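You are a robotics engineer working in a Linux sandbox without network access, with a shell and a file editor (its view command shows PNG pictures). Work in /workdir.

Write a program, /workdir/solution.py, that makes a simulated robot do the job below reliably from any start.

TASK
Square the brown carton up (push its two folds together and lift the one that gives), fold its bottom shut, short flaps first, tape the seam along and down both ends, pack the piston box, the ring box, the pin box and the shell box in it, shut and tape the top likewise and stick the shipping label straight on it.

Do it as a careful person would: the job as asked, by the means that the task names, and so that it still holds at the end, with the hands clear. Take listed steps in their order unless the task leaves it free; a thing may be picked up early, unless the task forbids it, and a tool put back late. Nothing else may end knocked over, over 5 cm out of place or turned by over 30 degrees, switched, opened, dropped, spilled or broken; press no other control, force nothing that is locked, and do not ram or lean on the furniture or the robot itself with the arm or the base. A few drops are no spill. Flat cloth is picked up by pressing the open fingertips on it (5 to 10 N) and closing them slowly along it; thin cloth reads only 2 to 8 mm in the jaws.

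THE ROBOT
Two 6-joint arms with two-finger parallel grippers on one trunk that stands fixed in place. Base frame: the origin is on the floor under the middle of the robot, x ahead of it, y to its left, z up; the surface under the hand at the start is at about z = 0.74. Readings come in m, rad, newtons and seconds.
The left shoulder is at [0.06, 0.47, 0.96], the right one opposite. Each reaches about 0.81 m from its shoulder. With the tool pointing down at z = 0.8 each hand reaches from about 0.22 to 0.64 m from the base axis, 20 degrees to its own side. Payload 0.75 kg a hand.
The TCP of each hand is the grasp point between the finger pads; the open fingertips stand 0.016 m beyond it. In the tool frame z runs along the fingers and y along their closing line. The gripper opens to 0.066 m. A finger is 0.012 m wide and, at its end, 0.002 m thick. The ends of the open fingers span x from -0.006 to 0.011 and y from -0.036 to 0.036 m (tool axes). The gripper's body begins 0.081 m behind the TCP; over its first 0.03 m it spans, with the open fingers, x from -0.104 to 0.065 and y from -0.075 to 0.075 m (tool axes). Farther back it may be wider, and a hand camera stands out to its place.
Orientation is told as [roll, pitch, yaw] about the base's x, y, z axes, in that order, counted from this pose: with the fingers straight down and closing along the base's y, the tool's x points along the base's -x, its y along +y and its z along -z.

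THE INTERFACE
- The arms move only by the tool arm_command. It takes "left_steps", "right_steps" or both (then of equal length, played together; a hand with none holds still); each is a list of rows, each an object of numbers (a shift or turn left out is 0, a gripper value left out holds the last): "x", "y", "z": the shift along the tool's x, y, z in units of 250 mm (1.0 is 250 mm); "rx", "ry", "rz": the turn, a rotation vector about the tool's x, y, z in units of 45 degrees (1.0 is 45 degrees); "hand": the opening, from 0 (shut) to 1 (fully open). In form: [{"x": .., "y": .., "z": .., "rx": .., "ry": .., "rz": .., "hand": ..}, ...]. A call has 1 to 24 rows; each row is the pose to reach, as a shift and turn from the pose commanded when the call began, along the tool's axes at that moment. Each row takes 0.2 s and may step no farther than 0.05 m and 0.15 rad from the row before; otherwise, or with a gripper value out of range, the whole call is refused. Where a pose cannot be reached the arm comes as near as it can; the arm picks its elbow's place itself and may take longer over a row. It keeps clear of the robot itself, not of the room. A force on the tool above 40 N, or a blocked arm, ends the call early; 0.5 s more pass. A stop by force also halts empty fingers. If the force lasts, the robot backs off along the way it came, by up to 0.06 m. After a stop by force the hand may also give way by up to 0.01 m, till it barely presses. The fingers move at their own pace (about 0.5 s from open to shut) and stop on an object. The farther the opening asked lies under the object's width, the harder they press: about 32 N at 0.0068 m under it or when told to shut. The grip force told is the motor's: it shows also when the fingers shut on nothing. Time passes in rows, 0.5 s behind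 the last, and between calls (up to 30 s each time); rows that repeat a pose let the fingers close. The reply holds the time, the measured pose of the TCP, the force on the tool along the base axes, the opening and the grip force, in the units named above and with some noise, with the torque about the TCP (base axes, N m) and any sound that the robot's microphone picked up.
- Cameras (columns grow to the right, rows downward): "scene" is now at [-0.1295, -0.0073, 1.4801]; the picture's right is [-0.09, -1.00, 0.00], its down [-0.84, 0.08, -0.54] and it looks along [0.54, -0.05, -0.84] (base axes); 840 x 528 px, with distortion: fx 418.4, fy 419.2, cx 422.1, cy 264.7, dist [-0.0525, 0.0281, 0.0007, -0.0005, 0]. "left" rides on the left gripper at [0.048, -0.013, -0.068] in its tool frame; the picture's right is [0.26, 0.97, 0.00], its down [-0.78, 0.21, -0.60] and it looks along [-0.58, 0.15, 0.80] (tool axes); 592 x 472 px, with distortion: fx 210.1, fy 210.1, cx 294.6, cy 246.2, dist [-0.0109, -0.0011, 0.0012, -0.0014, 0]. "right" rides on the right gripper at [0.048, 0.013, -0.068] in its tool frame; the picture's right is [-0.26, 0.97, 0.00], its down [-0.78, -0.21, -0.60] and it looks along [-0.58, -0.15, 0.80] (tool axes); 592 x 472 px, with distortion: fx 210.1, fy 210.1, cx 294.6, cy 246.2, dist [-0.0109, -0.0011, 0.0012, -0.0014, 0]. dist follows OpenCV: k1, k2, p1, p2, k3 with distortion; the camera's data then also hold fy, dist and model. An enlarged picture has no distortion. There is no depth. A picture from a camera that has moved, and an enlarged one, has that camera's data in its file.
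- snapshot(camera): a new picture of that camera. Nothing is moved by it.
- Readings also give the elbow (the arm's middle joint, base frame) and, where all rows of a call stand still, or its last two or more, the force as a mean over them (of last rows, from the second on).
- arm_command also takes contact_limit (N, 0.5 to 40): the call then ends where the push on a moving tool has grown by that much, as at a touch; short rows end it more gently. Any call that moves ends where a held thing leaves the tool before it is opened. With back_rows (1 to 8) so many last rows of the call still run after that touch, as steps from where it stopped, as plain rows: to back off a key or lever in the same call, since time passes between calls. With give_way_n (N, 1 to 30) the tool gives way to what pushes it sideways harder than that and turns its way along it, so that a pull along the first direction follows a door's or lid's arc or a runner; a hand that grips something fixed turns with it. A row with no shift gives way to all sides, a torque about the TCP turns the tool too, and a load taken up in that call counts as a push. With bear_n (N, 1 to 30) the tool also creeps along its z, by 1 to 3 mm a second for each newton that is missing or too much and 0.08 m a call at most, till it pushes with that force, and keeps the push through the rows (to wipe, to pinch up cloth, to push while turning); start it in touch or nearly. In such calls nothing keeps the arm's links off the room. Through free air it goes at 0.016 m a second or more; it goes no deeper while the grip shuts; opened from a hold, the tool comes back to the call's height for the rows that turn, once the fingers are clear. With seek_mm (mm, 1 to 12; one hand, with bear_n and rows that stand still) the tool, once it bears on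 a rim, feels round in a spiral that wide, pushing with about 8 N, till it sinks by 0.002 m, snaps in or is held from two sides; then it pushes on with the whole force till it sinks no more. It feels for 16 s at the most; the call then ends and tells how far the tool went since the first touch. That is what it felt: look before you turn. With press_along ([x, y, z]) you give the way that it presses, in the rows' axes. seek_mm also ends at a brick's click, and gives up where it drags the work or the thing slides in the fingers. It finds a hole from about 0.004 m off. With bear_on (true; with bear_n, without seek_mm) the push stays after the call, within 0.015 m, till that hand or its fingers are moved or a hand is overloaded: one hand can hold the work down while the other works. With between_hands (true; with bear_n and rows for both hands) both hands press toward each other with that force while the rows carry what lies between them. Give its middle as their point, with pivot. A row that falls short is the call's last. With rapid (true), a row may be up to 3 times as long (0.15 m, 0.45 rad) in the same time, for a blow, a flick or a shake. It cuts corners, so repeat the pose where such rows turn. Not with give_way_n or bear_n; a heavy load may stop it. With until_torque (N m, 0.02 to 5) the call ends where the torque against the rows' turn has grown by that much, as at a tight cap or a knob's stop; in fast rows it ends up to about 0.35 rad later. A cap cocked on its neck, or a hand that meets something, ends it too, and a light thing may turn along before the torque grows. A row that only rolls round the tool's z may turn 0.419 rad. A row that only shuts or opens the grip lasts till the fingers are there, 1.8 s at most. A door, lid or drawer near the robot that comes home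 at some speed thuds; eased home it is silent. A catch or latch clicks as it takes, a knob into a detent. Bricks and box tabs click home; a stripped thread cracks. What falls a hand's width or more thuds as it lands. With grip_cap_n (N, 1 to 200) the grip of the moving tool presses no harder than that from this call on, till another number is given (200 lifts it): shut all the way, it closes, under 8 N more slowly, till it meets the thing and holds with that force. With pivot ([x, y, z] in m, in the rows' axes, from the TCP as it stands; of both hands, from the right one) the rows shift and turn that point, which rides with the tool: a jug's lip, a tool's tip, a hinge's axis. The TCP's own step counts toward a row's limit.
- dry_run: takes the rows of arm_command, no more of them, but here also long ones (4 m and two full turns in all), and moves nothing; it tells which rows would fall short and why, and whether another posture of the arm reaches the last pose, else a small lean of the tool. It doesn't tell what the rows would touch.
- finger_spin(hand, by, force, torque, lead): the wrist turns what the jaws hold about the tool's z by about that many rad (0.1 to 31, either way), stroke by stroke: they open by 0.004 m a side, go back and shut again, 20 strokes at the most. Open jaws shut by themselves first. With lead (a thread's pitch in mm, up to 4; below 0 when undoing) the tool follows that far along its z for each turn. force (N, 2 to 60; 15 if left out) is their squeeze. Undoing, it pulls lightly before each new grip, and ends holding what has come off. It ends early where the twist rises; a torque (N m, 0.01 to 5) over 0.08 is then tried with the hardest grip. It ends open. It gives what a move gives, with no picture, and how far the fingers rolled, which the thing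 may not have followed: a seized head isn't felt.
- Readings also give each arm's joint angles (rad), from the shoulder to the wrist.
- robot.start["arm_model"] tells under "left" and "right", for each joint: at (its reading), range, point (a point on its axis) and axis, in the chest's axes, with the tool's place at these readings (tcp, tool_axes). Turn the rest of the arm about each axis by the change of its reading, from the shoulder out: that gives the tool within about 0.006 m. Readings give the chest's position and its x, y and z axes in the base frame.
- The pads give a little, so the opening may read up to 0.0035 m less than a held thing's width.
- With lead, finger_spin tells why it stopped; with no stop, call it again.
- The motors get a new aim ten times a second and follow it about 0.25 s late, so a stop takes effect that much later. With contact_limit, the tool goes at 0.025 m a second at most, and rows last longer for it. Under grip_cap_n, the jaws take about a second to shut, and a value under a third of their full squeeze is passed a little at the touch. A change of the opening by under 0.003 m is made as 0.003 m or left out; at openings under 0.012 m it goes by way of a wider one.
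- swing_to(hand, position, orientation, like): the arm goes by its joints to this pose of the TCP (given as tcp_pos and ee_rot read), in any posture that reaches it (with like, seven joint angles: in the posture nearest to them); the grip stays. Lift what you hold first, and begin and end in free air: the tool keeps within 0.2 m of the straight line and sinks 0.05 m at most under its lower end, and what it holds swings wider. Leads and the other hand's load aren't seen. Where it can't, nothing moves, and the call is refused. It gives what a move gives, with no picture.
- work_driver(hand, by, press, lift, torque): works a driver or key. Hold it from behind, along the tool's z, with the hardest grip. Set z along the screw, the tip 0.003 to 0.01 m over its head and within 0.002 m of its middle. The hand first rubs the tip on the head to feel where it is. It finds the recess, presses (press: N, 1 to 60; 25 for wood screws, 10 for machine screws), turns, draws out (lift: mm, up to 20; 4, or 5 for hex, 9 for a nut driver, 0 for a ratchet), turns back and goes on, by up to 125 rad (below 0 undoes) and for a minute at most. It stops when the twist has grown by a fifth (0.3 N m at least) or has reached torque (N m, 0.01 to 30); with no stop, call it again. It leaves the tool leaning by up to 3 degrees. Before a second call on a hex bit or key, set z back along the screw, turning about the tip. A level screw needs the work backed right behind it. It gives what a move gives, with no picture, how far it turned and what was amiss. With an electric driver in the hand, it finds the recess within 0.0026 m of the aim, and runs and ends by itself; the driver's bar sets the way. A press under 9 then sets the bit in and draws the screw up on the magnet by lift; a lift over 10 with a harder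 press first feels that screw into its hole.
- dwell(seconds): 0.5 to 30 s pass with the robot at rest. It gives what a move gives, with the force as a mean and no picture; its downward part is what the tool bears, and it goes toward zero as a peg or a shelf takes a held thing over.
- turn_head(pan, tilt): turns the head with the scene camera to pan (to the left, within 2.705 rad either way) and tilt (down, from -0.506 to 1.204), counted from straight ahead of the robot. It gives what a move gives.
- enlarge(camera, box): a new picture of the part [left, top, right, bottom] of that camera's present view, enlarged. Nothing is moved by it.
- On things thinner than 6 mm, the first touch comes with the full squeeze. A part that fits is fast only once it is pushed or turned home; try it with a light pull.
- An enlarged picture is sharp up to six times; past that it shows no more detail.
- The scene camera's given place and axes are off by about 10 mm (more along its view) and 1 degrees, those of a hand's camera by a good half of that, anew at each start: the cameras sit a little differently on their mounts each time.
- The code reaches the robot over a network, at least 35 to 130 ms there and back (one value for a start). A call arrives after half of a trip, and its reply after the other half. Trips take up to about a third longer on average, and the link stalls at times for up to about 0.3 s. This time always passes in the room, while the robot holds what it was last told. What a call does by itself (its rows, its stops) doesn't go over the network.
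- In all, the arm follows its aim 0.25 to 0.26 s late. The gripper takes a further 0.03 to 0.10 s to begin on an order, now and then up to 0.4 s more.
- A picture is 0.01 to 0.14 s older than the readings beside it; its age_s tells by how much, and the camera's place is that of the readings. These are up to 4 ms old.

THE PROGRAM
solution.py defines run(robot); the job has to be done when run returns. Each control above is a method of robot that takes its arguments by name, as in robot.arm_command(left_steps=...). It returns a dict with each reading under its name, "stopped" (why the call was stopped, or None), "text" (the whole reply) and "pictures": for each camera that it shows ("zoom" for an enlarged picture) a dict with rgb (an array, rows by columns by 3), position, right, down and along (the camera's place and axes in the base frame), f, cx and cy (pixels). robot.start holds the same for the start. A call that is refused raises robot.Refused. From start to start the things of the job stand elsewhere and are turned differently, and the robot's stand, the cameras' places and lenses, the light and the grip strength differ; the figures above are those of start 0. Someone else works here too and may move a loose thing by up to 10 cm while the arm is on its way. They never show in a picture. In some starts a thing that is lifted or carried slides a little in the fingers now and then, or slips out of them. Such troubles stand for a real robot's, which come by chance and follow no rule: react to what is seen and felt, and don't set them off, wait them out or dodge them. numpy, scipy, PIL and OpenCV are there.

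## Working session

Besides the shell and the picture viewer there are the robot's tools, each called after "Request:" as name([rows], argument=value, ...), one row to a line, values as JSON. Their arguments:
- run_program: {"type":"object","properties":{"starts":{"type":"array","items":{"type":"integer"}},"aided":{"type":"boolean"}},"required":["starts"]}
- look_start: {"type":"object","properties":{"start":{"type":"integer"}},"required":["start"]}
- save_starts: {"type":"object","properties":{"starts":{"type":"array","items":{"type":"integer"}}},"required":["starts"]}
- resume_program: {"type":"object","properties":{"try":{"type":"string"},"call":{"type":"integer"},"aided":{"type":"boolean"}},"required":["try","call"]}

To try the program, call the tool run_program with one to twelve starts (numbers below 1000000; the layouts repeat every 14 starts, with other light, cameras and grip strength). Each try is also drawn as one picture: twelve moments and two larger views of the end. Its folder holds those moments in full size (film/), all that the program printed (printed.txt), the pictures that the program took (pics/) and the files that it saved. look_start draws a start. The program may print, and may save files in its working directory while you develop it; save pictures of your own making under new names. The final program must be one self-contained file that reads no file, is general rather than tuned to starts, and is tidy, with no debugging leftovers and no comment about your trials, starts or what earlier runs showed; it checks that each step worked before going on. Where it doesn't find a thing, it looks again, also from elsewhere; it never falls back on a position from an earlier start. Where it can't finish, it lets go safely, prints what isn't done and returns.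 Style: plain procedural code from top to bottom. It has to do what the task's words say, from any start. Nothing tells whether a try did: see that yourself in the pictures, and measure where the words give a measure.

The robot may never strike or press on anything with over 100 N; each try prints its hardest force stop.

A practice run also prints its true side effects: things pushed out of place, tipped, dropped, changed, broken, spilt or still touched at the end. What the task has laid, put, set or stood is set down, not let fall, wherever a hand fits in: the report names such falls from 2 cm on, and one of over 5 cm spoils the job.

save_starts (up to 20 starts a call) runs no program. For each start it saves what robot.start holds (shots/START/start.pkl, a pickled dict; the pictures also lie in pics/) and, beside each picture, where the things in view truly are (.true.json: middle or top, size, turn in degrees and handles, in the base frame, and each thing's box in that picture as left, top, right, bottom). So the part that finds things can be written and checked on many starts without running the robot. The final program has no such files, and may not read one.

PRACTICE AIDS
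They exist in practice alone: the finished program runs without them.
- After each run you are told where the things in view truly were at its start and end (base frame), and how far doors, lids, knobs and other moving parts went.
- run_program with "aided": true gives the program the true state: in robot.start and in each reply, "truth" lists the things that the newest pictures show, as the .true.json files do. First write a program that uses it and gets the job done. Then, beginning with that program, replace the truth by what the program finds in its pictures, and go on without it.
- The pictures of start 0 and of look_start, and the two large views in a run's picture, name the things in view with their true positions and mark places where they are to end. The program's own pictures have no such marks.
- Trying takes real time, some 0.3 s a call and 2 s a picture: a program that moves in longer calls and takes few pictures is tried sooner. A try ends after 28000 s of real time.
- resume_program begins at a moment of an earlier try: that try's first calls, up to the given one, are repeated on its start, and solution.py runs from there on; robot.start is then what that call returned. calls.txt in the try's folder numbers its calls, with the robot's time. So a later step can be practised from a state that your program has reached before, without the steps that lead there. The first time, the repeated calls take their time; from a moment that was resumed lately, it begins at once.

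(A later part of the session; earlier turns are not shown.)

Request:
run_program(starts=[3000,3001,3002,3003,3004,3005,3006,3007,3008,3009,3012,3013])

```text
start 3000: the program ran to its end; ended at 1055 s after 624 calls; force stops 0; side effects: none; picture: runs/087_start3000/film.png
truly, at the start (base frame, m): piston box middle [0.585, 0.245, 0.766], turned -147.0 degrees; brown carton inside top [0.384, -0.11, 0.818], turned -78.0 degrees; ring box middle [0.627, 0.119, 0.75], turned -127.0 degrees; pin box middle [0.369, 0.069, 0.752], turned -178.0 degrees; shell box middle [0.465, 0.111, 0.754], turned 144.0 degrees; shipping label middle [0.711, -0.368, 0.815], turned -115.0 degrees; brown carton left bottom flap middle [0.339, -0.089, 0.748], turned to 0.0 degrees (shut 90.0, open 0.0); brown carton front bottom flap middle [0.341, -0.119, 0.742], turned to 0.0 degrees (shut 90.0, open 0.0); brown carton left wall middle [0.422, -0.071, 0.748], turned to 2.0 degrees (shut 90.0, open 0.0); brown carton back bottom flap middle [0.373, -0.266, 0.751], turned to 0.0 degrees (shut 90.0, open 0.0); brown carton back wall middle [0.46, -0.247, 0.751], turned to 178.0 degrees (shut 90.0, open 0.0); brown carton left top flap middle [0.505, -0.053, 0.748], turned to 0.0 degrees (shut 90.0, open 0.0); brown carton front top flap middle [0.515, -0.082, 0.742], turned to 0.0 degrees (shut 90.0, open 0.0)
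truly, at the end (base frame, m): brown carton middle [0.454, 0.014, 0.792], turned -92.0 degrees; brown carton inside top [0.378, 0.017, 0.748], turned -92.0 degrees; shipping label middle [0.408, 0.012, 0.845], turned -1.0 degrees
truly, parts that move: brown carton left bottom flap turns from 90 (shut) to 0 (open) degrees: 0 at the start, 0 to 164.9 on the way, 89.7 at the end; brown carton front bottom flap turns from 90 (shut) to 0 (open) degrees: 0 at the start, 0 to 90.7 on the way, 90.1 at the end; brown carton left wall turns from 90 (shut) to 0 (open) degrees: 2 at the start, 2 to 135 on the way, 88.2 at the end; brown carton back bottom flap turns from 90 (shut) to 0 (open) degrees: 0 at the start, 0 to 90.6 on the way, 90 at the end; brown carton back wall turns from 90 (shut) to 0 (open) degrees: 178 at the start, 45 to 178 on the way, 91.8 at the end; brown carton left top flap turns from 90 (shut) to 0 (open) degrees: 0 at the start, 0 to 165.2 on the way, 95.5 at the end; brown carton front top flap turns from 90 (shut) to 0 (open) degrees: 0 at the start, -110.9 to 90.6 on the way, 90.5 at the end; brown carton back top flap turns from 90 (shut) to 0 (open) degrees: 0 at the start, -124.6 to 90.6 on the way, 90.1 at the end
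The carton is packed, taped and labelled.

start 3001: the program ran to its end; ended at 1092 s after 650 calls; force stops 0; side effects: none; picture: runs/087_start3001/film.png
truly, at the start (base frame, m): brown carton middle [0.355, -0.126, 0.742], turned -3.0 degrees; piston box middle [0.435, 0.069, 0.766], turned 34.0 degrees; brown carton inside top [0.353, -0.171, 0.818], turned -3.0 degrees; ring box middle [0.483, 0.176, 0.75], turned -130.0 degrees; pin box middle [0.305, 0.125, 0.752], turned 166.0 degrees; shell box middle [0.463, 0.294, 0.754], turned -140.0 degrees; shipping label middle [0.649, -0.426, 0.815], turned -104.0 degrees; brown carton left top flap middle [0.329, -0.04, 0.748], turned to 0.0 degrees (shut 90.0, open 0.0); brown carton front top flap middle [0.359, -0.037, 0.742], turned to 0.0 degrees (shut 90.0, open 0.0); brown carton left bottom flap middle [0.321, -0.209, 0.748], turned to 0.0 degrees (shut 90.0, open 0.0); brown carton front bottom flap middle [0.351, -0.215, 0.742], turned to 0.0 degrees (shut 90.0, open 0.0); brown carton left wall middle [0.325, -0.125, 0.748], turned to 2.0 degrees (shut 90.0, open 0.0); brown carton back top flap middle [0.509, -0.044, 0.751], turned to 0.0 degrees (shut 90.0, open 0.0); brown carton back bottom flap middle [0.501, -0.222, 0.751], turned to 0.0 degrees (shut 90.0, open 0.0); brown carton back wall middle [0.505, -0.133, 0.751], turned to 178.0 degrees (shut 90.0, open 0.0); red tape gun middle [0.429, -0.536, 0.769], turned 10.0 degrees
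truly, at the end (base frame, m): brown carton middle [0.445, 0.015, 0.792], turned -93.0 degrees; brown carton inside top [0.369, 0.018, 0.748], turned -93.0 degrees; shipping label middle [0.333, 0.015, 0.845], turned -2.0 degrees
truly, parts that move: brown carton left top flap turns from 90 (shut) to 0 (open) degrees: 0 at the start, 0 to 163.4 on the way, 95.5 at the end; brown carton front top flap turns from 90 (shut) to 0 (open) degrees: 0 at the start, -109.3 to 90.5 on the way, 90.4 at the end; brown carton left bottom flap turns from 90 (shut) to 0 (open) degrees: 0 at the start, 0 to 163.3 on the way, 89.7 at the end; brown carton front bottom flap turns from 90 (shut) to 0 (open) degrees: 0 at the start, 0 to 90.6 on the way, 90.1 at the end; brown carton left wall turns from 90 (shut) to 0 (open) degrees: 2 at the start, 2 to 135 on the way, 87.4 at the end; brown carton back top flap turns from 90 (shut) to 0 (open) degrees: 0 at the start, -127.3 to 90.5 on the way, 90.3 at the end; brown carton back bottom flap turns from 90 (shut) to 0 (open) degrees: 0 at the start, 0 to 90.4 on the way, 90 at the end; brown carton back wall turns from 90 (shut) to 0 (open) degrees: 178 at the start, 45 to 178 on the way, 92.6 at the end
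The carton is packed, taped and labelled.

start 3002: the program ran to its end; ended at 1173 s after 668 calls; force stops 0; side effects: none; picture: runs/087_start3002/film.png
truly, at the start (base frame, m): brown carton middle [0.415, 0.035, 0.742], turned -90.0 degrees; piston box middle [0.56, 0.275, 0.766], turned -33.0 degrees; brown carton inside top [0.37, 0.035, 0.818], turned -90.0 degrees; ring box middle [0.335, 0.339, 0.75], turned -177.0 degrees; pin box middle [0.611, 0.187, 0.752], turned -18.0 degrees; shell box middle [0.448, 0.37, 0.754], turned -120.0 degrees; shipping label middle [0.615, -0.31, 0.815], turned -90.0 degrees; brown carton back bottom flap middle [0.326, -0.115, 0.751], turned to 0.0 degrees (shut 90.0, open 0.0); brown carton back wall middle [0.415, -0.115, 0.751], turned to 178.0 degrees (shut 90.0, open 0.0); brown carton front bottom flap middle [0.326, 0.035, 0.742], turned to 0.0 degrees (shut 90.0, open 0.0); brown carton left bottom flap middle [0.33, 0.065, 0.748], turned to 0.0 degrees (shut 90.0, open 0.0); brown carton left wall middle [0.415, 0.065, 0.748], turned to 2.0 degrees (shut 90.0, open 0.0); brown carton back top flap middle [0.504, -0.115, 0.751], turned to 0.0 degrees (shut 90.0, open 0.0); brown carton front top flap middle [0.504, 0.035, 0.742], turned to 0.0 degrees (shut 90.0, open 0.0); brown carton left top flap middle [0.5, 0.065, 0.748], turned to 0.0 degrees (shut 90.0, open 0.0); label feeder middle [0.641, -0.31, 0.777], turned -90.0 degrees
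truly, at the end (base frame, m): brown carton middle [0.453, 0.017, 0.792], turned -92.0 degrees; brown carton inside top [0.376, 0.02, 0.748], turned -92.0 degrees; shipping label middle [0.343, 0.018, 0.845], turned -1.0 degrees
truly, parts that move: brown carton back bottom flap turns from 90 (shut) to 0 (open) degrees: 0 at the start, 0 to 90.5 on the way, 90 at the end; brown carton back wall turns from 90 (shut) to 0 (open) degrees: 178 at the start, 45 to 178 on the way, 92.4 at the end; brown carton front bottom flap turns from 90 (shut) to 0 (open) degrees: 0 at the start, 0 to 90.6 on the way, 90.1 at the end; brown carton left bottom flap turns from 90 (shut) to 0 (open) degrees: 0 at the start, 0 to 164.5 on the way, 89.7 at the end; brown carton left wall turns from 90 (shut) to 0 (open) degrees: 2 at the start, 2 to 135 on the way, 87.6 at the end; brown carton back top flap turns from 90 (shut) to 0 (open) degrees: 0 at the start, -125.6 to 90.5 on the way, 90.3 at the end; brown carton front top flap turns from 90 (shut) to 0 (open) degrees: 0 at the start, -117.4 to 90.5 on the way, 90.4 at the end; brown carton left top flap turns from 90 (shut) to 0 (open) degrees: 0 at the start, 0 to 165.2 on the way, 94.8 at the end
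shut and tape: the tape gun slipped out
The carton is packed, taped and labelled.

start 3003: the program ran to its end; ended at 1052 s after 604 calls; force stops 0; side effects: none; picture: runs/087_start3003/film.png
truly, at the start (base frame, m): brown carton middle [0.416, 0.003, 0.742], turned -96.0 degrees; piston box middle [0.391, 0.206, 0.766], turned 149.0 degrees; brown carton inside top [0.372, 0.008, 0.818], turned -96.0 degrees; ring box middle [0.613, 0.277, 0.75], turned -69.0 degrees; pin box middle [0.354, 0.316, 0.752], turned 163.0 degrees; shell box middle [0.503, 0.163, 0.754], turned -22.0 degrees; shipping label middle [0.714, -0.285, 0.815], turned -88.0 degrees; brown carton back bottom flap middle [0.311, -0.136, 0.751], turned to 0.0 degrees (shut 90.0, open 0.0); brown carton front bottom flap middle [0.328, 0.013, 0.742], turned to 0.0 degrees (shut 90.0, open 0.0); brown carton back wall middle [0.399, -0.146, 0.751], turned to 178.0 degrees (shut 90.0, open 0.0); brown carton left bottom flap middle [0.335, 0.043, 0.748], turned to 0.0 degrees (shut 90.0, open 0.0); brown carton left wall middle [0.42, 0.033, 0.748], turned to 2.0 degrees (shut 90.0, open 0.0); brown carton back top flap middle [0.488, -0.156, 0.751], turned to 0.0 degrees (shut 90.0, open 0.0); brown carton front top flap middle [0.505, -0.007, 0.742], turned to 0.0 degrees (shut 90.0, open 0.0); brown carton left top flap middle [0.504, 0.023, 0.748], turned to 0.0 degrees (shut 90.0, open 0.0); leaflet middle [0.758, 0.01, 0.873], turned -91.0 degrees
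truly, at the end (base frame, m): brown carton middle [0.451, 0.018, 0.792], turned -92.0 degrees; brown carton inside top [0.374, 0.021, 0.748], turned -92.0 degrees; shipping label middle [0.342, 0.019, 0.845], turned -2.0 degrees
truly, parts that move: brown carton back bottom flap turns from 90 (shut) to 0 (open) degrees: 0 at the start, 0 to 90.4 on the way, 90 at the end; brown carton front bottom flap turns from 90 (shut) to 0 (open) degrees: 0 at the start, 0 to 90.5 on the way, 90.1 at the end; brown carton back wall turns from 90 (shut) to 0 (open) degrees: 178 at the start, 45 to 178 on the way, 92.5 at the end; brown carton left bottom flap turns from 90 (shut) to 0 (open) degrees: 0 at the start, 0 to 165 on the way, 89.7 at the end; brown carton left wall turns from 90 (shut) to 0 (open) degrees: 2 at the start, 2 to 135 on the way, 87.5 at the end; brown carton back top flap turns from 90 (shut) to 0 (open) degrees: 0 at the start, -125.3 to 90.5 on the way, 90.3 at the end; brown carton front top flap turns from 90 (shut) to 0 (open) degrees: 0 at the start, -114.8 to 90.5 on the way, 90.4 at the end; brown carton left top flap turns from 90 (shut) to 0 (open) degrees: 0 at the start, 0 to 166.9 on the way, 96.5 at the end
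The carton is packed, taped and labelled.

start 3004: the program ran to its end; ended at 1117 s after 669 calls; force stops 0; side effects: none; picture: runs/087_start3004/film.png
truly, at the start (base frame, m): brown carton middle [0.416, -0.106, 0.742], turned -83.0 degrees; piston box middle [0.634, -0.082, 0.766], turned 2.0 degrees; brown carton inside top [0.372, -0.111, 0.818], turned -83.0 degrees; ring box middle [0.333, 0.078, 0.75], turned -26.0 degrees; pin box middle [0.419, 0.105, 0.752], turned -49.0 degrees; shell box middle [0.456, 0.272, 0.754], turned 23.0 degrees; shipping label middle [0.611, -0.372, 0.815], turned -108.0 degrees; brown carton back wall middle [0.435, -0.255, 0.751], turned to 178.0 degrees (shut 90.0, open 0.0); brown carton back top flap middle [0.523, -0.243, 0.751], turned to 0.0 degrees (shut 90.0, open 0.0); brown carton back bottom flap middle [0.346, -0.266, 0.751], turned to 0.0 degrees (shut 90.0, open 0.0); label feeder middle [0.636, -0.379, 0.777], turned -108.0 degrees; brown carton front top flap middle [0.504, -0.095, 0.742], turned to 0.0 degrees (shut 90.0, open 0.0); red tape gun middle [0.429, -0.536, 0.769], turned 10.0 degrees; brown carton left wall middle [0.412, -0.076, 0.748], turned to 2.0 degrees (shut 90.0, open 0.0); brown carton front bottom flap middle [0.328, -0.117, 0.742], turned to 0.0 degrees (shut 90.0, open 0.0); brown carton left top flap middle [0.496, -0.065, 0.748], turned to 0.0 degrees (shut 90.0, open 0.0)
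truly, at the end (base frame, m): brown carton middle [0.454, 0.021, 0.792], turned -91.0 degrees; brown carton inside top [0.378, 0.022, 0.748], turned -91.0 degrees; shipping label middle [0.41, 0.018, 0.845], turned -1.0 degrees
truly, parts that move: brown carton back wall turns from 90 (shut) to 0 (open) degrees: 178 at the start, 45 to 178 on the way, 91.7 at the end; brown carton back top flap turns from 90 (shut) to 0 (open) degrees: 0 at the start, -127.3 to 90.5 on the way, 90.1 at the end; brown carton back bottom flap turns from 90 (shut) to 0 (open) degrees: 0 at the start, 0 to 90.5 on the way, 90.1 at the end; brown carton front top flap turns from 90 (shut) to 0 (open) degrees: 0 at the start, -109.4 to 90.5 on the way, 90.5 at the end; brown carton left wall turns from 90 (shut) to 0 (open) degrees: 2 at the start, 2 to 135 on the way, 88.3 at the end; brown carton front bottom flap turns from 90 (shut) to 0 (open) degrees: 0 at the start, 0 to 90.7 on the way, 90.1 at the end; brown carton left top flap turns from 90 (shut) to 0 (open) degrees: 0 at the start, 0 to 164.1 on the way, 94.3 at the end; brown carton right bottom flap turns from 90 (shut) to 0 (open) degrees: -0 at the start, -0 to 161.3 on the way, 89.8 at the end
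The carton is packed, taped and labelled.

start 3005: the program ran to its end; ended at 1110 s after 642 calls; force stops 0; side effects: none; picture: runs/087_start3005/film.png
truly, at the start (base frame, m): brown carton middle [0.449, 0.121, 0.742], turned -97.0 degrees; piston box middle [0.631, 0.143, 0.766], turned -26.0 degrees; brown carton inside top [0.405, 0.127, 0.818], turned -97.0 degrees; ring box middle [0.291, 0.351, 0.75], turned -172.0 degrees; pin box middle [0.399, 0.382, 0.752], turned -68.0 degrees; shell box middle [0.415, 0.283, 0.754], turned 156.0 degrees; shipping label middle [0.717, -0.242, 0.815], turned -63.0 degrees; brown carton back bottom flap middle [0.342, -0.017, 0.751], turned to 0.0 degrees (shut 90.0, open 0.0); brown carton back wall middle [0.43, -0.028, 0.751], turned to 178.0 degrees (shut 90.0, open 0.0); brown carton back top flap middle [0.518, -0.039, 0.751], turned to 0.0 degrees (shut 90.0, open 0.0); brown carton front bottom flap middle [0.361, 0.132, 0.742], turned to 0.0 degrees (shut 90.0, open 0.0); brown carton left bottom flap middle [0.369, 0.162, 0.748], turned to 0.0 degrees (shut 90.0, open 0.0); brown carton left wall middle [0.453, 0.151, 0.748], turned to 2.0 degrees (shut 90.0, open 0.0); brown carton front top flap middle [0.537, 0.11, 0.742], turned to 0.0 degrees (shut 90.0, open 0.0); brown carton left top flap middle [0.537, 0.14, 0.748], turned to 0.0 degrees (shut 90.0, open 0.0); red tape gun middle [0.429, -0.386, 0.769], turned 10.0 degrees
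truly, at the end (base frame, m): brown carton middle [0.455, 0.019, 0.792], turned -92.0 degrees; brown carton inside top [0.378, 0.022, 0.748], turned -92.0 degrees; shipping label middle [0.41, 0.015, 0.845], turned -2.0 degrees
truly, parts that move: brown carton back bottom flap turns from 90 (shut) to 0 (open) degrees: 0 at the start, 0 to 90.5 on the way, 90 at the end; brown carton back wall turns from 90 (shut) to 0 (open) degrees: 178 at the start, 45 to 178 on the way, 92.6 at the end; brown carton back top flap turns from 90 (shut) to 0 (open) degrees: 0 at the start, -125.9 to 90.5 on the way, 90 at the end; brown carton front bottom flap turns from 90 (shut) to 0 (open) degrees: 0 at the start, 0 to 90.5 on the way, 90.1 at the end; brown carton left bottom flap turns from 90 (shut) to 0 (open) degrees: 0 at the start, 0 to 163.3 on the way, 89.7 at the end; brown carton left wall turns from 90 (shut) to 0 (open) degrees: 2 at the start, 2 to 135 on the way, 87.4 at the end; brown carton front top flap turns from 90 (shut) to 0 (open) degrees: 0 at the start, -113 to 90.5 on the way, 90.4 at the end; brown carton left top flap turns from 90 (shut) to 0 (open) degrees: 0 at the start, 0 to 164.8 on the way, 95 at the end
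The carton is packed, taped and labelled.

start 3006: the program ran to its end; ended at 1069 s after 619 calls; force stops 0; side effects: none; picture: runs/087_start3006/film.png
truly, at the start (base frame, m): brown carton middle [0.404, 0.024, 0.742], turned -71.0 degrees; piston box middle [0.428, 0.199, 0.766], turned -157.0 degrees; brown carton inside top [0.362, 0.01, 0.818], turned -71.0 degrees; ring box middle [0.588, 0.195, 0.75], turned -155.0 degrees; pin box middle [0.469, 0.354, 0.752], turned 131.0 degrees; shell box middle [0.579, 0.112, 0.754], turned 94.0 degrees; shipping label middle [0.639, -0.248, 0.815], turned -109.0 degrees; brown carton back bottom flap middle [0.369, -0.146, 0.751], turned to 0.0 degrees (shut 90.0, open 0.0); brown carton back wall middle [0.453, -0.117, 0.751], turned to 178.0 degrees (shut 90.0, open 0.0); brown carton front bottom flap middle [0.32, -0.005, 0.742], turned to 0.0 degrees (shut 90.0, open 0.0); brown carton left top flap middle [0.475, 0.081, 0.748], turned to 0.0 degrees (shut 90.0, open 0.0); brown carton left bottom flap middle [0.314, 0.025, 0.748], turned to 0.0 degrees (shut 90.0, open 0.0); brown carton left wall middle [0.395, 0.053, 0.748], turned to 2.0 degrees (shut 90.0, open 0.0); brown carton front top flap middle [0.488, 0.053, 0.742], turned to 0.0 degrees (shut 90.0, open 0.0); brown carton back top flap middle [0.537, -0.088, 0.751], turned to 0.0 degrees (shut 90.0, open 0.0); red tape gun middle [0.429, -0.436, 0.769], turned 10.0 degrees
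truly, at the end (base frame, m): brown carton middle [0.456, 0.016, 0.792], turned -92.0 degrees; brown carton inside top [0.38, 0.02, 0.748], turned -92.0 degrees; shipping label middle [0.414, 0.015, 0.845], turned -2.0 degrees
truly, parts that move: brown carton back bottom flap turns from 90 (shut) to 0 (open) degrees: 0 at the start, 0 to 90.5 on the way, 90 at the end; brown carton back wall turns from 90 (shut) to 0 (open) degrees: 178 at the start, 45 to 178 on the way, 92.4 at the end; brown carton front bottom flap turns from 90 (shut) to 0 (open) degrees: 0 at the start, 0 to 90.5 on the way, 90.1 at the end; brown carton left top flap turns from 90 (shut) to 0 (open) degrees: 0 at the start, 0 to 164.6 on the way, 95.1 at the end; brown carton left bottom flap turns from 90 (shut) to 0 (open) degrees: 0 at the start, 0 to 164.4 on the way, 89.7 at the end; brown carton left wall turns from 90 (shut) to 0 (open) degrees: 2 at the start, 2 to 135 on the way, 87.6 at the end; brown carton front top flap turns from 90 (shut) to 0 (open) degrees: 0 at the start, -111 to 90.5 on the way, 90.4 at the end; brown carton back top flap turns from 90 (shut) to 0 (open) degrees: 0 at the start, -125.5 to 90.5 on the way, 90 at the end
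shift box: the arms were stopped: stopped in row 5 (left hand): the held thing left the tool; the commanded pose is now the measured one
shift box: the piston box slipped out
The carton is packed, taped and labelled.

start 3007: the program ran to its end; ended at 967 s after 558 calls; force stops 0; side effects: none; picture: runs/087_start3007/film.png
truly, at the start (base frame, m): brown carton middle [0.443, 0.142, 0.742], turned -83.0 degrees; piston box middle [0.636, 0.3, 0.766], turned 138.0 degrees; brown carton inside top [0.399, 0.137, 0.818], turned -83.0 degrees; ring box middle [0.442, 0.37, 0.75], turned -173.0 degrees; pin box middle [0.528, 0.357, 0.752], turned -30.0 degrees; shell box middle [0.387, 0.474, 0.754], turned -123.0 degrees; shipping label middle [0.686, -0.21, 0.815], turned -91.0 degrees; brown carton back bottom flap middle [0.374, -0.018, 0.751], turned to 0.0 degrees (shut 90.0, open 0.0); brown carton front bottom flap middle [0.355, 0.131, 0.742], turned to 0.0 degrees (shut 90.0, open 0.0); brown carton left bottom flap middle [0.355, 0.161, 0.748], turned to 0.0 degrees (shut 90.0, open 0.0); brown carton back wall middle [0.462, -0.007, 0.751], turned to 178.0 degrees (shut 90.0, open 0.0); brown carton left wall middle [0.44, 0.172, 0.748], turned to 2.0 degrees (shut 90.0, open 0.0); brown carton back top flap middle [0.55, 0.004, 0.751], turned to 0.0 degrees (shut 90.0, open 0.0); brown carton front top flap middle [0.531, 0.153, 0.742], turned to 0.0 degrees (shut 90.0, open 0.0); brown carton left top flap middle [0.524, 0.182, 0.748], turned to 0.0 degrees (shut 90.0, open 0.0)
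truly, at the end (base frame, m): brown carton middle [0.456, 0.015, 0.792], turned -94.0 degrees; brown carton inside top [0.38, 0.02, 0.748], turned -94.0 degrees; shipping label middle [0.414, 0.013, 0.845], turned -2.0 degrees
truly, parts that move: brown carton back bottom flap turns from 90 (shut) to 0 (open) degrees: 0 at the start, 0 to 90.4 on the way, 90 at the end; brown carton front bottom flap turns from 90 (shut) to 0 (open) degrees: 0 at the start, 0 to 90.6 on the way, 90.1 at the end; brown carton left bottom flap turns from 90 (shut) to 0 (open) degrees: 0 at the start, 0 to 164.3 on the way, 89.7 at the end; brown carton back wall turns from 90 (shut) to 0 (open) degrees: 178 at the start, 45 to 178 on the way, 92.6 at the end; brown carton left wall turns from 90 (shut) to 0 (open) degrees: 2 at the start, 2 to 135 on the way, 87.4 at the end; brown carton back top flap turns from 90 (shut) to 0 (open) degrees: 0 at the start, -127.9 to 90.5 on the way, 90.1 at the end; brown carton front top flap turns from 90 (shut) to 0 (open) degrees: 0 at the start, -112.5 to 90.4 on the way, 90.4 at the end; brown carton left top flap turns from 90 (shut) to 0 (open) degrees: 0 at the start, 0 to 165.6 on the way, 95.1 at the end
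The carton is packed, taped and labelled.

start 3008: the program ran to its end; ended at 1144 s after 635 calls; force stops 0; side effects: none; picture: runs/087_start3008/film.png
truly, at the start (base frame, m): brown carton middle [0.461, 0.123, 0.742], turned -72.0 degrees; piston box middle [0.646, 0.112, 0.766], turned -57.0 degrees; brown carton inside top [0.419, 0.109, 0.818], turned -72.0 degrees; ring box middle [0.496, 0.387, 0.75], turned -52.0 degrees; pin box middle [0.382, 0.285, 0.752], turned -120.0 degrees; shell box middle [0.294, 0.326, 0.754], turned -17.0 degrees; shipping label middle [0.672, -0.2, 0.815], turned -76.0 degrees; brown carton back bottom flap middle [0.422, -0.047, 0.751], turned to 0.0 degrees (shut 90.0, open 0.0); brown carton front bottom flap middle [0.376, 0.096, 0.742], turned to 0.0 degrees (shut 90.0, open 0.0); brown carton left bottom flap middle [0.371, 0.126, 0.748], turned to 0.0 degrees (shut 90.0, open 0.0); brown carton back wall middle [0.507, -0.02, 0.751], turned to 178.0 degrees (shut 90.0, open 0.0); brown carton left wall middle [0.452, 0.152, 0.748], turned to 2.0 degrees (shut 90.0, open 0.0); brown carton back top flap middle [0.592, 0.008, 0.751], turned to 0.0 degrees (shut 90.0, open 0.0); brown carton front top flap middle [0.546, 0.15, 0.742], turned to 0.0 degrees (shut 90.0, open 0.0); brown carton left top flap middle [0.533, 0.178, 0.748], turned to 0.0 degrees (shut 90.0, open 0.0); red tape gun middle [0.429, -0.336, 0.769], turned 10.0 degrees
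truly, at the end (base frame, m): brown carton middle [0.452, 0.021, 0.792], turned -91.0 degrees; brown carton inside top [0.375, 0.022, 0.748], turned -91.0 degrees; shipping label middle [0.338, 0.021, 0.845], turned -1.0 degrees
truly, parts that move: brown carton back bottom flap turns from 90 (shut) to 0 (open) degrees: 0 at the start, 0 to 90.5 on the way, 90 at the end; brown carton front bottom flap turns from 90 (shut) to 0 (open) degrees: 0 at the start, 0 to 90.6 on the way, 90 at the end; brown carton left bottom flap turns from 90 (shut) to 0 (open) degrees: 0 at the start, 0 to 163.4 on the way, 89.7 at the end; brown carton back wall turns from 90 (shut) to 0 (open) degrees: 178 at the start, 45 to 178 on the way, 92.3 at the end; brown carton left wall turns from 90 (shut) to 0 (open) degrees: 2 at the start, 2 to 135 on the way, 87.7 at the end; brown carton back top flap turns from 90 (shut) to 0 (open) degrees: 0 at the start, -126.4 to 90.5 on the way, 90.2 at the end; brown carton front top flap turns from 90 (shut) to 0 (open) degrees: 0 at the start, -109.7 to 90.5 on the way, 90.3 at the end; brown carton left top flap turns from 90 (shut) to 0 (open) degrees: 0 at the start, 0 to 164.2 on the way, 93.5 at the end
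shift box: the pin box is no longer where it was
lay label: the carton was moved
The carton is packed, taped and labelled.

start 3009: the program ran to its end; ended at 1106 s after 609 calls; force stops 0; side effects: none; picture: runs/087_start3009/film.png
truly, at the start (base frame, m): brown carton middle [0.415, 0.085, 0.742], turned -90.0 degrees; piston box middle [0.524, 0.394, 0.766], turned -169.0 degrees; brown carton inside top [0.37, 0.085, 0.818], turned -90.0 degrees; ring box middle [0.353, 0.263, 0.75], turned -166.0 degrees; pin box middle [0.599, 0.16, 0.752], turned 53.0 degrees; shell box middle [0.348, 0.37, 0.754], turned -74.0 degrees; shipping label middle [0.615, -0.26, 0.815], turned -90.0 degrees; brown carton back bottom flap middle [0.326, -0.065, 0.751], turned to 0.0 degrees (shut 90.0, open 0.0); brown carton back wall middle [0.415, -0.065, 0.751], turned to 178.0 degrees (shut 90.0, open 0.0); brown carton front bottom flap middle [0.326, 0.085, 0.742], turned to 0.0 degrees (shut 90.0, open 0.0); brown carton left bottom flap middle [0.33, 0.115, 0.748], turned to 0.0 degrees (shut 90.0, open 0.0); brown carton left wall middle [0.415, 0.115, 0.748], turned to 2.0 degrees (shut 90.0, open 0.0); brown carton left top flap middle [0.5, 0.115, 0.748], turned to 0.0 degrees (shut 90.0, open 0.0); brown carton back top flap middle [0.504, -0.065, 0.751], turned to 0.0 degrees (shut 90.0, open 0.0); brown carton front top flap middle [0.504, 0.085, 0.742], turned to 0.0 degrees (shut 90.0, open 0.0)
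truly, at the end (base frame, m): brown carton middle [0.451, 0.018, 0.792], turned -92.0 degrees; brown carton inside top [0.374, 0.021, 0.748], turned -92.0 degrees; shipping label middle [0.409, 0.015, 0.845], turned -2.0 degrees
truly, parts that move: brown carton back bottom flap turns from 90 (shut) to 0 (open) degrees: 0 at the start, 0 to 90.5 on the way, 90 at the end; brown carton back wall turns from 90 (shut) to 0 (open) degrees: 178 at the start, 45 to 178 on the way, 92.5 at the end; brown carton front bottom flap turns from 90 (shut) to 0 (open) degrees: 0 at the start, 0 to 90.5 on the way, 90.1 at the end; brown carton left bottom flap turns from 90 (shut) to 0 (open) degrees: 0 at the start, 0 to 163.7 on the way, 89.7 at the end; brown carton left wall turns from 90 (shut) to 0 (open) degrees: 2 at the start, 2 to 135 on the way, 87.5 at the end; brown carton left top flap turns from 90 (shut) to 0 (open) degrees: 0 at the start, 0 to 164.8 on the way, 95.4 at the end; brown carton back top flap turns from 90 (shut) to 0 (open) degrees: 0 at the start, -127.3 to 90.4 on the way, 90 at the end; brown carton front top flap turns from 90 (shut) to 0 (open) degrees: 0 at the start, -113.8 to 90.5 on the way, 90.4 at the end
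The carton is packed, taped and labelled.

start 3012: the program ran to its end; ended at 1199 s after 706 calls; force stops 0; side effects: none; picture: runs/087_start3012/film.png
truly, at the start (base frame, m): brown carton middle [0.452, -0.059, 0.742], turned -87.0 degrees; piston box middle [0.586, 0.145, 0.766], turned -40.0 degrees; brown carton inside top [0.407, -0.062, 0.818], turned -87.0 degrees; ring box middle [0.474, 0.329, 0.75], turned 111.0 degrees; pin box middle [0.656, 0.251, 0.752], turned -97.0 degrees; shell box middle [0.321, 0.18, 0.754], turned 159.0 degrees; shipping label middle [0.696, -0.315, 0.815], turned -117.0 degrees; brown carton back bottom flap middle [0.372, -0.214, 0.751], turned to 0.0 degrees (shut 90.0, open 0.0); brown carton front bottom flap middle [0.363, -0.064, 0.742], turned to 0.0 degrees (shut 90.0, open 0.0); brown carton left bottom flap middle [0.365, -0.034, 0.748], turned to 0.0 degrees (shut 90.0, open 0.0); brown carton left wall middle [0.45, -0.029, 0.748], turned to 2.0 degrees (shut 90.0, open 0.0); brown carton back wall middle [0.46, -0.209, 0.751], turned to 178.0 degrees (shut 90.0, open 0.0); brown carton left top flap middle [0.535, -0.024, 0.748], turned to 0.0 degrees (shut 90.0, open 0.0); brown carton back top flap middle [0.549, -0.203, 0.751], turned to 0.0 degrees (shut 90.0, open 0.0); brown carton front top flap middle [0.54, -0.054, 0.742], turned to 0.0 degrees (shut 90.0, open 0.0)
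truly, at the end (base frame, m): brown carton middle [0.458, 0.01, 0.792], turned -94.0 degrees; brown carton inside top [0.382, 0.015, 0.748], turned -94.0 degrees; shipping label middle [0.416, 0.009, 0.845], turned -3.0 degrees
truly, parts that move: brown carton back bottom flap turns from 90 (shut) to 0 (open) degrees: 0 at the start, 0 to 90.5 on the way, 90 at the end; brown carton front bottom flap turns from 90 (shut) to 0 (open) degrees: 0 at the start, 0 to 90.6 on the way, 90.1 at the end; brown carton left bottom flap turns from 90 (shut) to 0 (open) degrees: 0 at the start, 0 to 165.6 on the way, 89.7 at the end; brown carton left wall turns from 90 (shut) to 0 (open) degrees: 2 at the start, 2 to 135 on the way, 87.7 at the end; brown carton back wall turns from 90 (shut) to 0 (open) degrees: 178 at the start, 45 to 178 on the way, 92.3 at the end; brown carton left top flap turns from 90 (shut) to 0 (open) degrees: 0 at the start, 0 to 166.2 on the way, 95.1 at the end; brown carton back top flap turns from 90 (shut) to 0 (open) degrees: 0 at the start, -126.5 to 90.5 on the way, 90.1 at the end; brown carton front top flap turns from 90 (shut) to 0 (open) degrees: 0 at the start, -110.6 to 90.5 on the way, 90.4 at the end
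shift box: the shell box is no longer where it was
shut and tape: the tape gun slipped out
lay label: the carton was moved
The carton is packed, taped and labelled.

start 3013: the program ran to its end; ended at 1170 s after 708 calls; force stops 0; side effects: none; picture: runs/087_start3013/film.png
truly, at the start (base frame, m): brown carton middle [0.331, -0.148, 0.742], turned -105.0 degrees; piston box middle [0.435, 0.152, 0.766], turned 135.0 degrees; brown carton inside top [0.288, -0.136, 0.818], turned -105.0 degrees; ring box middle [0.569, -0.17, 0.75], turned 78.0 degrees; pin box middle [0.333, 0.093, 0.752], turned 121.0 degrees; shell box middle [0.428, 0.054, 0.754], turned 77.0 degrees; shipping label middle [0.586, -0.512, 0.815], turned -116.0 degrees; brown carton back top flap middle [0.379, -0.316, 0.751], turned to 0.0 degrees (shut 90.0, open 0.0); brown carton left wall middle [0.339, -0.119, 0.748], turned to 2.0 degrees (shut 90.0, open 0.0); brown carton left bottom flap middle [0.257, -0.097, 0.748], turned to 0.0 degrees (shut 90.0, open 0.0); brown carton left top flap middle [0.421, -0.141, 0.748], turned to 0.0 degrees (shut 90.0, open 0.0); brown carton back wall middle [0.293, -0.293, 0.751], turned to 178.0 degrees (shut 90.0, open 0.0); brown carton front bottom flap middle [0.246, -0.125, 0.742], turned to 0.0 degrees (shut 90.0, open 0.0); brown carton front top flap middle [0.417, -0.171, 0.742], turned to 0.0 degrees (shut 90.0, open 0.0); label feeder middle [0.609, -0.523, 0.777], turned -116.0 degrees; red tape gun middle [0.329, -0.636, 0.769], turned 10.0 degrees
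truly, at the end (base frame, m): brown carton middle [0.425, -0.09, 0.792], turned -43.0 degrees; piston box middle [0.348, -0.178, 0.769], turned 137.0 degrees; ring box middle [0.427, -0.146, 0.757], turned -133.0 degrees; pin box middle [0.355, -0.118, 0.759], turned -43.0 degrees; shell box middle [0.388, -0.096, 0.76], turned 137.0 degrees; shipping label middle [0.586, -0.512, 0.815], turned -116.0 degrees
truly, parts that move: brown carton back top flap turns from 90 (shut) to 0 (open) degrees: 0 at the start, -124.6 to 90.8 on the way, 40.8 at the end; brown carton left wall turns from 90 (shut) to 0 (open) degrees: 2 at the start, 2 to 135 on the way, 90.3 at the end; brown carton left bottom flap turns from 90 (shut) to 0 (open) degrees: 0 at the start, 0 to 165 on the way, 89.7 at the end; brown carton left top flap turns from 90 (shut) to 0 (open) degrees: 0 at the start, 0 to 164.8 on the way, 95.3 at the end; brown carton back wall turns from 90 (shut) to 0 (open) degrees: 178 at the start, 45 to 178 on the way, 89.7 at the end; brown carton front bottom flap turns from 90 (shut) to 0 (open) degrees: 0 at the start, 0 to 91.1 on the way, 90 at the end; brown carton front top flap turns from 90 (shut) to 0 (open) degrees: 0 at the start, -113.5 to 90.6 on the way, 44.2 at the end; brown carton back bottom flap turns from 90 (shut) to 0 (open) degrees: 0 at the start, 0 to 90.9 on the way, 90 at the end
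shut and tape: a long flap sprang open
shut and tape: the tape gun is no longer where it was
shut and tape: the carton has shifted out of reach of the tape gun
shut and tape: the carton has shifted out of reach of the tape gun
shut and tape: the carton has shifted out of reach of the tape gun
Not done: shut and tape the top, put the tape gun back, stick the label on, check the label.
```

```bash
cd /workdir && sed -n 1,212p src/e_tape.py
```

```text
# ---------------------------------------------------------------- shutting and taping

GUN_MASS, GUN_CENTRE, GUN_NOSE, DROOP = 0.48, vec(0.11, 0.01, 0), pose((0.245, -0.0335, -GUN_HEIGHT)), 45


def hold_seam(C, H, before, y, force):
    """Lift the left fingers, take them across the carton from one place to another, and keep them pressing there."""
    T = presser(C, y, H, S['skew'])
    advance({'left': [presser(C, before, H + 0.014, S['skew']), raised(T, 0.014), raised(T, 0.004),
                      pushing('left', T, vec(0, 0, -force))]}, 0.05)
    if measured('left')[2, 3] - T[2, 3] > 0.009:
        raise Trouble('the long flaps do not lie flat')


def fold_long_flaps(C, H):
    """Fold the long flaps down in turn, the other hand backing the carton, and leave the left fingers on the seam."""
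    start = min(*S['long flaps'], 0) - 15
    S['skew'] = choose(SKEWS, lambda skew: seam_margin(C, H, start, skew, obstacles()))
    paths = {'left': long_flap_path('left', C, H, start, S['skew'], 0),
             'right': best_path('right', near_flap_paths(C, H, start), 0)}
    goto({'left': paths['left'] + [presser(C, y, H, S['skew']) for y in (-0.016, 0.05)], 'right': paths['right']},
         dict.fromkeys(HANDS, 0))
    check_standing()
    advance({hand: paths[hand][1:5] for hand in HANDS}, 0.07)
    advance({'left': pushing('left', raised(paths['left'][4], -0.03), -3 * C[:3, 1])}, 0.05)
    for hand in HANDS[::-1]:
        arc = [pushing(hand, T, (4 + a / 12) * C[:3, :3] @ (0, SIDE[hand] * cos(a), -sin(a)))
               for a, T in zip(FOLDING, paths[hand][5:])]
        advance({hand: paths[hand][4:5] + arc}, 0.05)
        if abs(measured(hand)[2, 3] - paths[hand][-1][2, 3]) > 0.01:
            raise Trouble('a long flap does not come to lie flat')
    S['flaps'] = SHUT
    hold_seam(C, H, 0.033, -0.016, 12)
    last = paths['right'][-1]
    advance({'right': [raised(last, 0.01), shifted(last, C[:3, :3] @ (0, -0.04, 0.08))]}, 0.1)
    park('right')
    see_standing()
    if min(S['long flaps']) < 75:
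        raise Trouble('a long flap sprang open')


def lifting_arc(G, hold):
    """The hand's way from the lying gun until that stands on its nose and lies in the jaws as the hold has it."""
    droop = np.degrees(np.arctan2(hold[0, 2], -hold[2, 2]))
    return [G @ GUN_NOSE @ pose(R=rot('y', a)) @ inv(GUN_NOSE) @ pose(hold[:3, 3], rot('y', droop - a) @ hold[:3, :3])
            for a in np.linspace(0, droop, 6)]


def lifting_path(G, hold):
    arc = lifting_arc(G, hold)
    return [raised(arc[0], 0.12)] + arc + [raised(arc[-1], 0.12)]


def within_wrist(G, hold, room):
    """The lying gun's pose, turned about the grip by as little as leaves the wrist this much room to lift it."""
    turned = [G @ pose(hold[:3, 3], rot('z', angle)) @ pose(-hold[:3, 3]) for angle in sorted(range(-12, 13), key=abs)]
    return choose(turned, lambda G: min(
        best_posture('right', lifting_path(G, hold))[1] / room,
        min(gap_between(solid, S['things']['feeder']) for solid in gun_solids(G)) / 0.01))


def gun_in_hand():
    return measured('right') @ inv(S['gun hold'])


def bear_gun(hold):
    S['gun hold'] = hold
    S['load']['right'] = (GUN_MASS, apply(inv(hold), GUN_CENTRE))


def check_gun():
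    if not 0.012 < opening_of('right') < 0.027:
        lose('right', 'tape gun')


def carry_gun(path, solids):
    """Swing the held gun to the start of the hand's path, by the way that keeps it farthest from the solids."""
    now, q = S['q']['right'], best_posture('right', path)[0]
    if q is None:
        raise Trouble('the right arm cannot reach')
    points = apply(inv(S['gun hold']), np.vstack([corners(solid) for solid in gun_solids(np.eye(4))]))

    def room(postures):
        line = np.vstack([np.linspace(a, b, 12) for a, b in zip([now] + postures, postures)])
        swept = np.vstack([apply(forward('right', between), points) for between in line])
        return min([swept[:, 2].min() - TABLE] + [distance_to(swept, solid) for solid in solids]) / 0.04

    ways = [[q]] + [[np.r_[parking(a)[:5], b[5]], q] for a in (now, q) for b in (q, now)]
    ways += [[parking(now), parking(q), q]]
    stopped = swing({'right': choose(ways, room)}, 0.16)
    check_gun()
    if stopped:
        raise Trouble('the tape gun met something on its way')


def take_gun(G):
    """Grip the handle lightly, raise it until the gun stands on its nose, then grip hard and lift."""
    hold = gun_hold(DROOP)
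    goto({'right': lifting_path(within_wrist(G, hold, 0.02), hold)}, {'right': OPEN})
    G = fit_gun(look('right'), G, LYING_SPREAD, 0.01)
    if G is None:
        raise Trouble('the tape gun is no longer where it was')
    if 'tape gun' not in S['dropped']:
        S['gun home'] = G
    above, *arc, lifted = lifting_path(within_wrist(G, hold, 0.02), hold)
    goto({'right': [above, *arc, lifted]})
    advance({'right': [raised(arc[0], 0.05), arc[0]]}, 0.07)
    squeeze({'right': 0}, grip_cap_n=10)
    if not 0.012 < opening_of('right') < 0.027:
        squeeze({'right': OPEN}, grip_cap_n=200)
        raise Trouble('the grip missed the tape gun')
    S['load']['right'] = (0.3, np.zeros(3))
    move({'right': arc[1:]}, 0.07)
    squeeze({'right': 0}, grip_cap_n=200)
    bear_gun(hold)
    S['held'] = ('right', put_gun_back)
    move({'right': lifted}, 0.1)
    check_gun()


def measure_gun():
    """See how the gun lies in the jaws. Returns whether that could be told."""
    view, hold = look_closely(look(), apply(gun_in_hand(), (0.09, 0, 0)), 0.19), S['gun hold']
    for turn in (0, -10, 10, -20, 20):
        guess = measured('right') @ inv(pose(hold[:3, 3], rot('y', turn) @ hold[:3, :3]))
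        G = fit_gun(view, guess, (0.008, 0.003, 0.008, 0.04, 0.2, 0.04), 0.025)
        if G is not None:
            bear_gun(inv(G) @ measured('right'))
            return True
    return False


def rolling(C, x, z, pitch, normal, force):
    """The aim at which the roller presses on the carton, given that the gun yields a little in the jaws."""
    hold, G = S['gun hold'], rolling_gun(C, x, z, pitch, normal)
    push = -force * C[:3, :3] @ (cos(normal), 0, sin(normal))
    grasp, roller, centre = apply(G, [hold[:3, 3], ROLLER, GUN_CENTRE])
    torque = G[:3, 2] @ (np.cross(roller - grasp, -push) + np.cross(centre - grasp, (0, 0, -9.81 * GUN_MASS)))
    yielded = rot('z', -9 * np.sign(torque) * max(0, abs(torque) - 0.45))
    return pressing('right', G @ pose(hold[:3, 3], yielded @ hold[:3, :3]), push, roller)


def lead_roller(C, leg, speed=0.04):
    """Lead the roller along one leg of its course. Returns what was heard."""
    S['heard'] = ''
    stopped = move({'right': [rolling(C, *step) for step in leg]}, speed, turn=0.3)
    check_gun()
    if stopped:
        raise Trouble('the tape gun was stopped: %s' % stopped)
    return S['heard']


def hovering(C, H):
    return rolling_gun(C, 0.19, H + 0.03, 250, 0) @ S['gun hold']


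def roll_down(C, down, back):
    """Roll down the near end until the tape has ripped off the roll twice, and back up. Returns whether it took."""
    rips = 0
    for leg in [down[:2]] + [[step] for step in down[2:]]:
        rips += 'rip' in lead_roller(C, leg)
        if rips == 2:
            break
    lead_roller(C, back)
    return rips > 0


def lay_tape(C, H):
    """Roll the tape up the far end, along the seam and down the near end, and cut it."""
    up, along, down, back, off = tape_course(H)
    solids = obstacles('gun') + [standing_solid(C, H)]
    course = [hovering(C, H)] + [rolling_gun(C, *step[:4]) @ S['gun hold'] for step in up + along + down + back + off]
    carry_gun(course, solids)
    if not measure_gun():
        raise Trouble('the tape gun does not lie right in the hand')
    lead_roller(C, [(END + 0.032, *up[0][1:])], 0.08)
    lead_roller(C, up)
    hold_seam(C, H, -0.016, 0.05, 20)
    lead_roller(C, along)
    if not roll_down(C, down, back):
        roll_down(C, *[[(*step[:4], 9.5) for step in leg] for leg in (down, back)])
    lead_roller(C, off)
    lead_roller(C, [(0, H + 0.1, 275, 90, 0), (0.17, H + 0.1, 260, 90, 0)], 0.1)
    advance({'left': presser(C, 0.07, H + 0.06, S['skew'])}, 0.1)
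    park('left')


def put_gun_back():
    """Stand the gun on its nose where it lay, lower the handle and let go."""
    G = within_wrist(S['gun home'], S['gun hold'], 0.09)
    path = lifting_path(G, S['gun hold'])[::-1]
    carry_gun(path, obstacles('gun') + [standing_solid(S['carton'], ON_FLAPS)])
    measure_gun()
    arc = lifting_arc(G, S['gun hold'])[::-1]
    move({'right': [raised(arc[0], 0.03), arc[0]]}, 0.07)
    S['load']['right'] = (0.3, np.zeros(3))
    squeeze({'right': 0}, grip_cap_n=10)
    move({'right': arc[1:]}, 0.06)
    S['load']['right'], S['held'] = NO_LOAD, None
    squeeze({'right': 0.05}, grip_cap_n=200)
    advance({'right': raised(arc[-1], 0.12)}, 0.1)
    park('right')


def tidy_gun():
    """Make sure that the gun lies where it belongs."""
    for _ in range(3):
        G, home = see_gun(), S['gun home']
        if np.linalg.norm(apply(G, GUN_CENTRE) - apply(home, GUN_CENTRE)) < 0.033 and G[:3, 0] @ home[:3, 0] > cos(22):
            S['dropped'].discard('tape gun')
```

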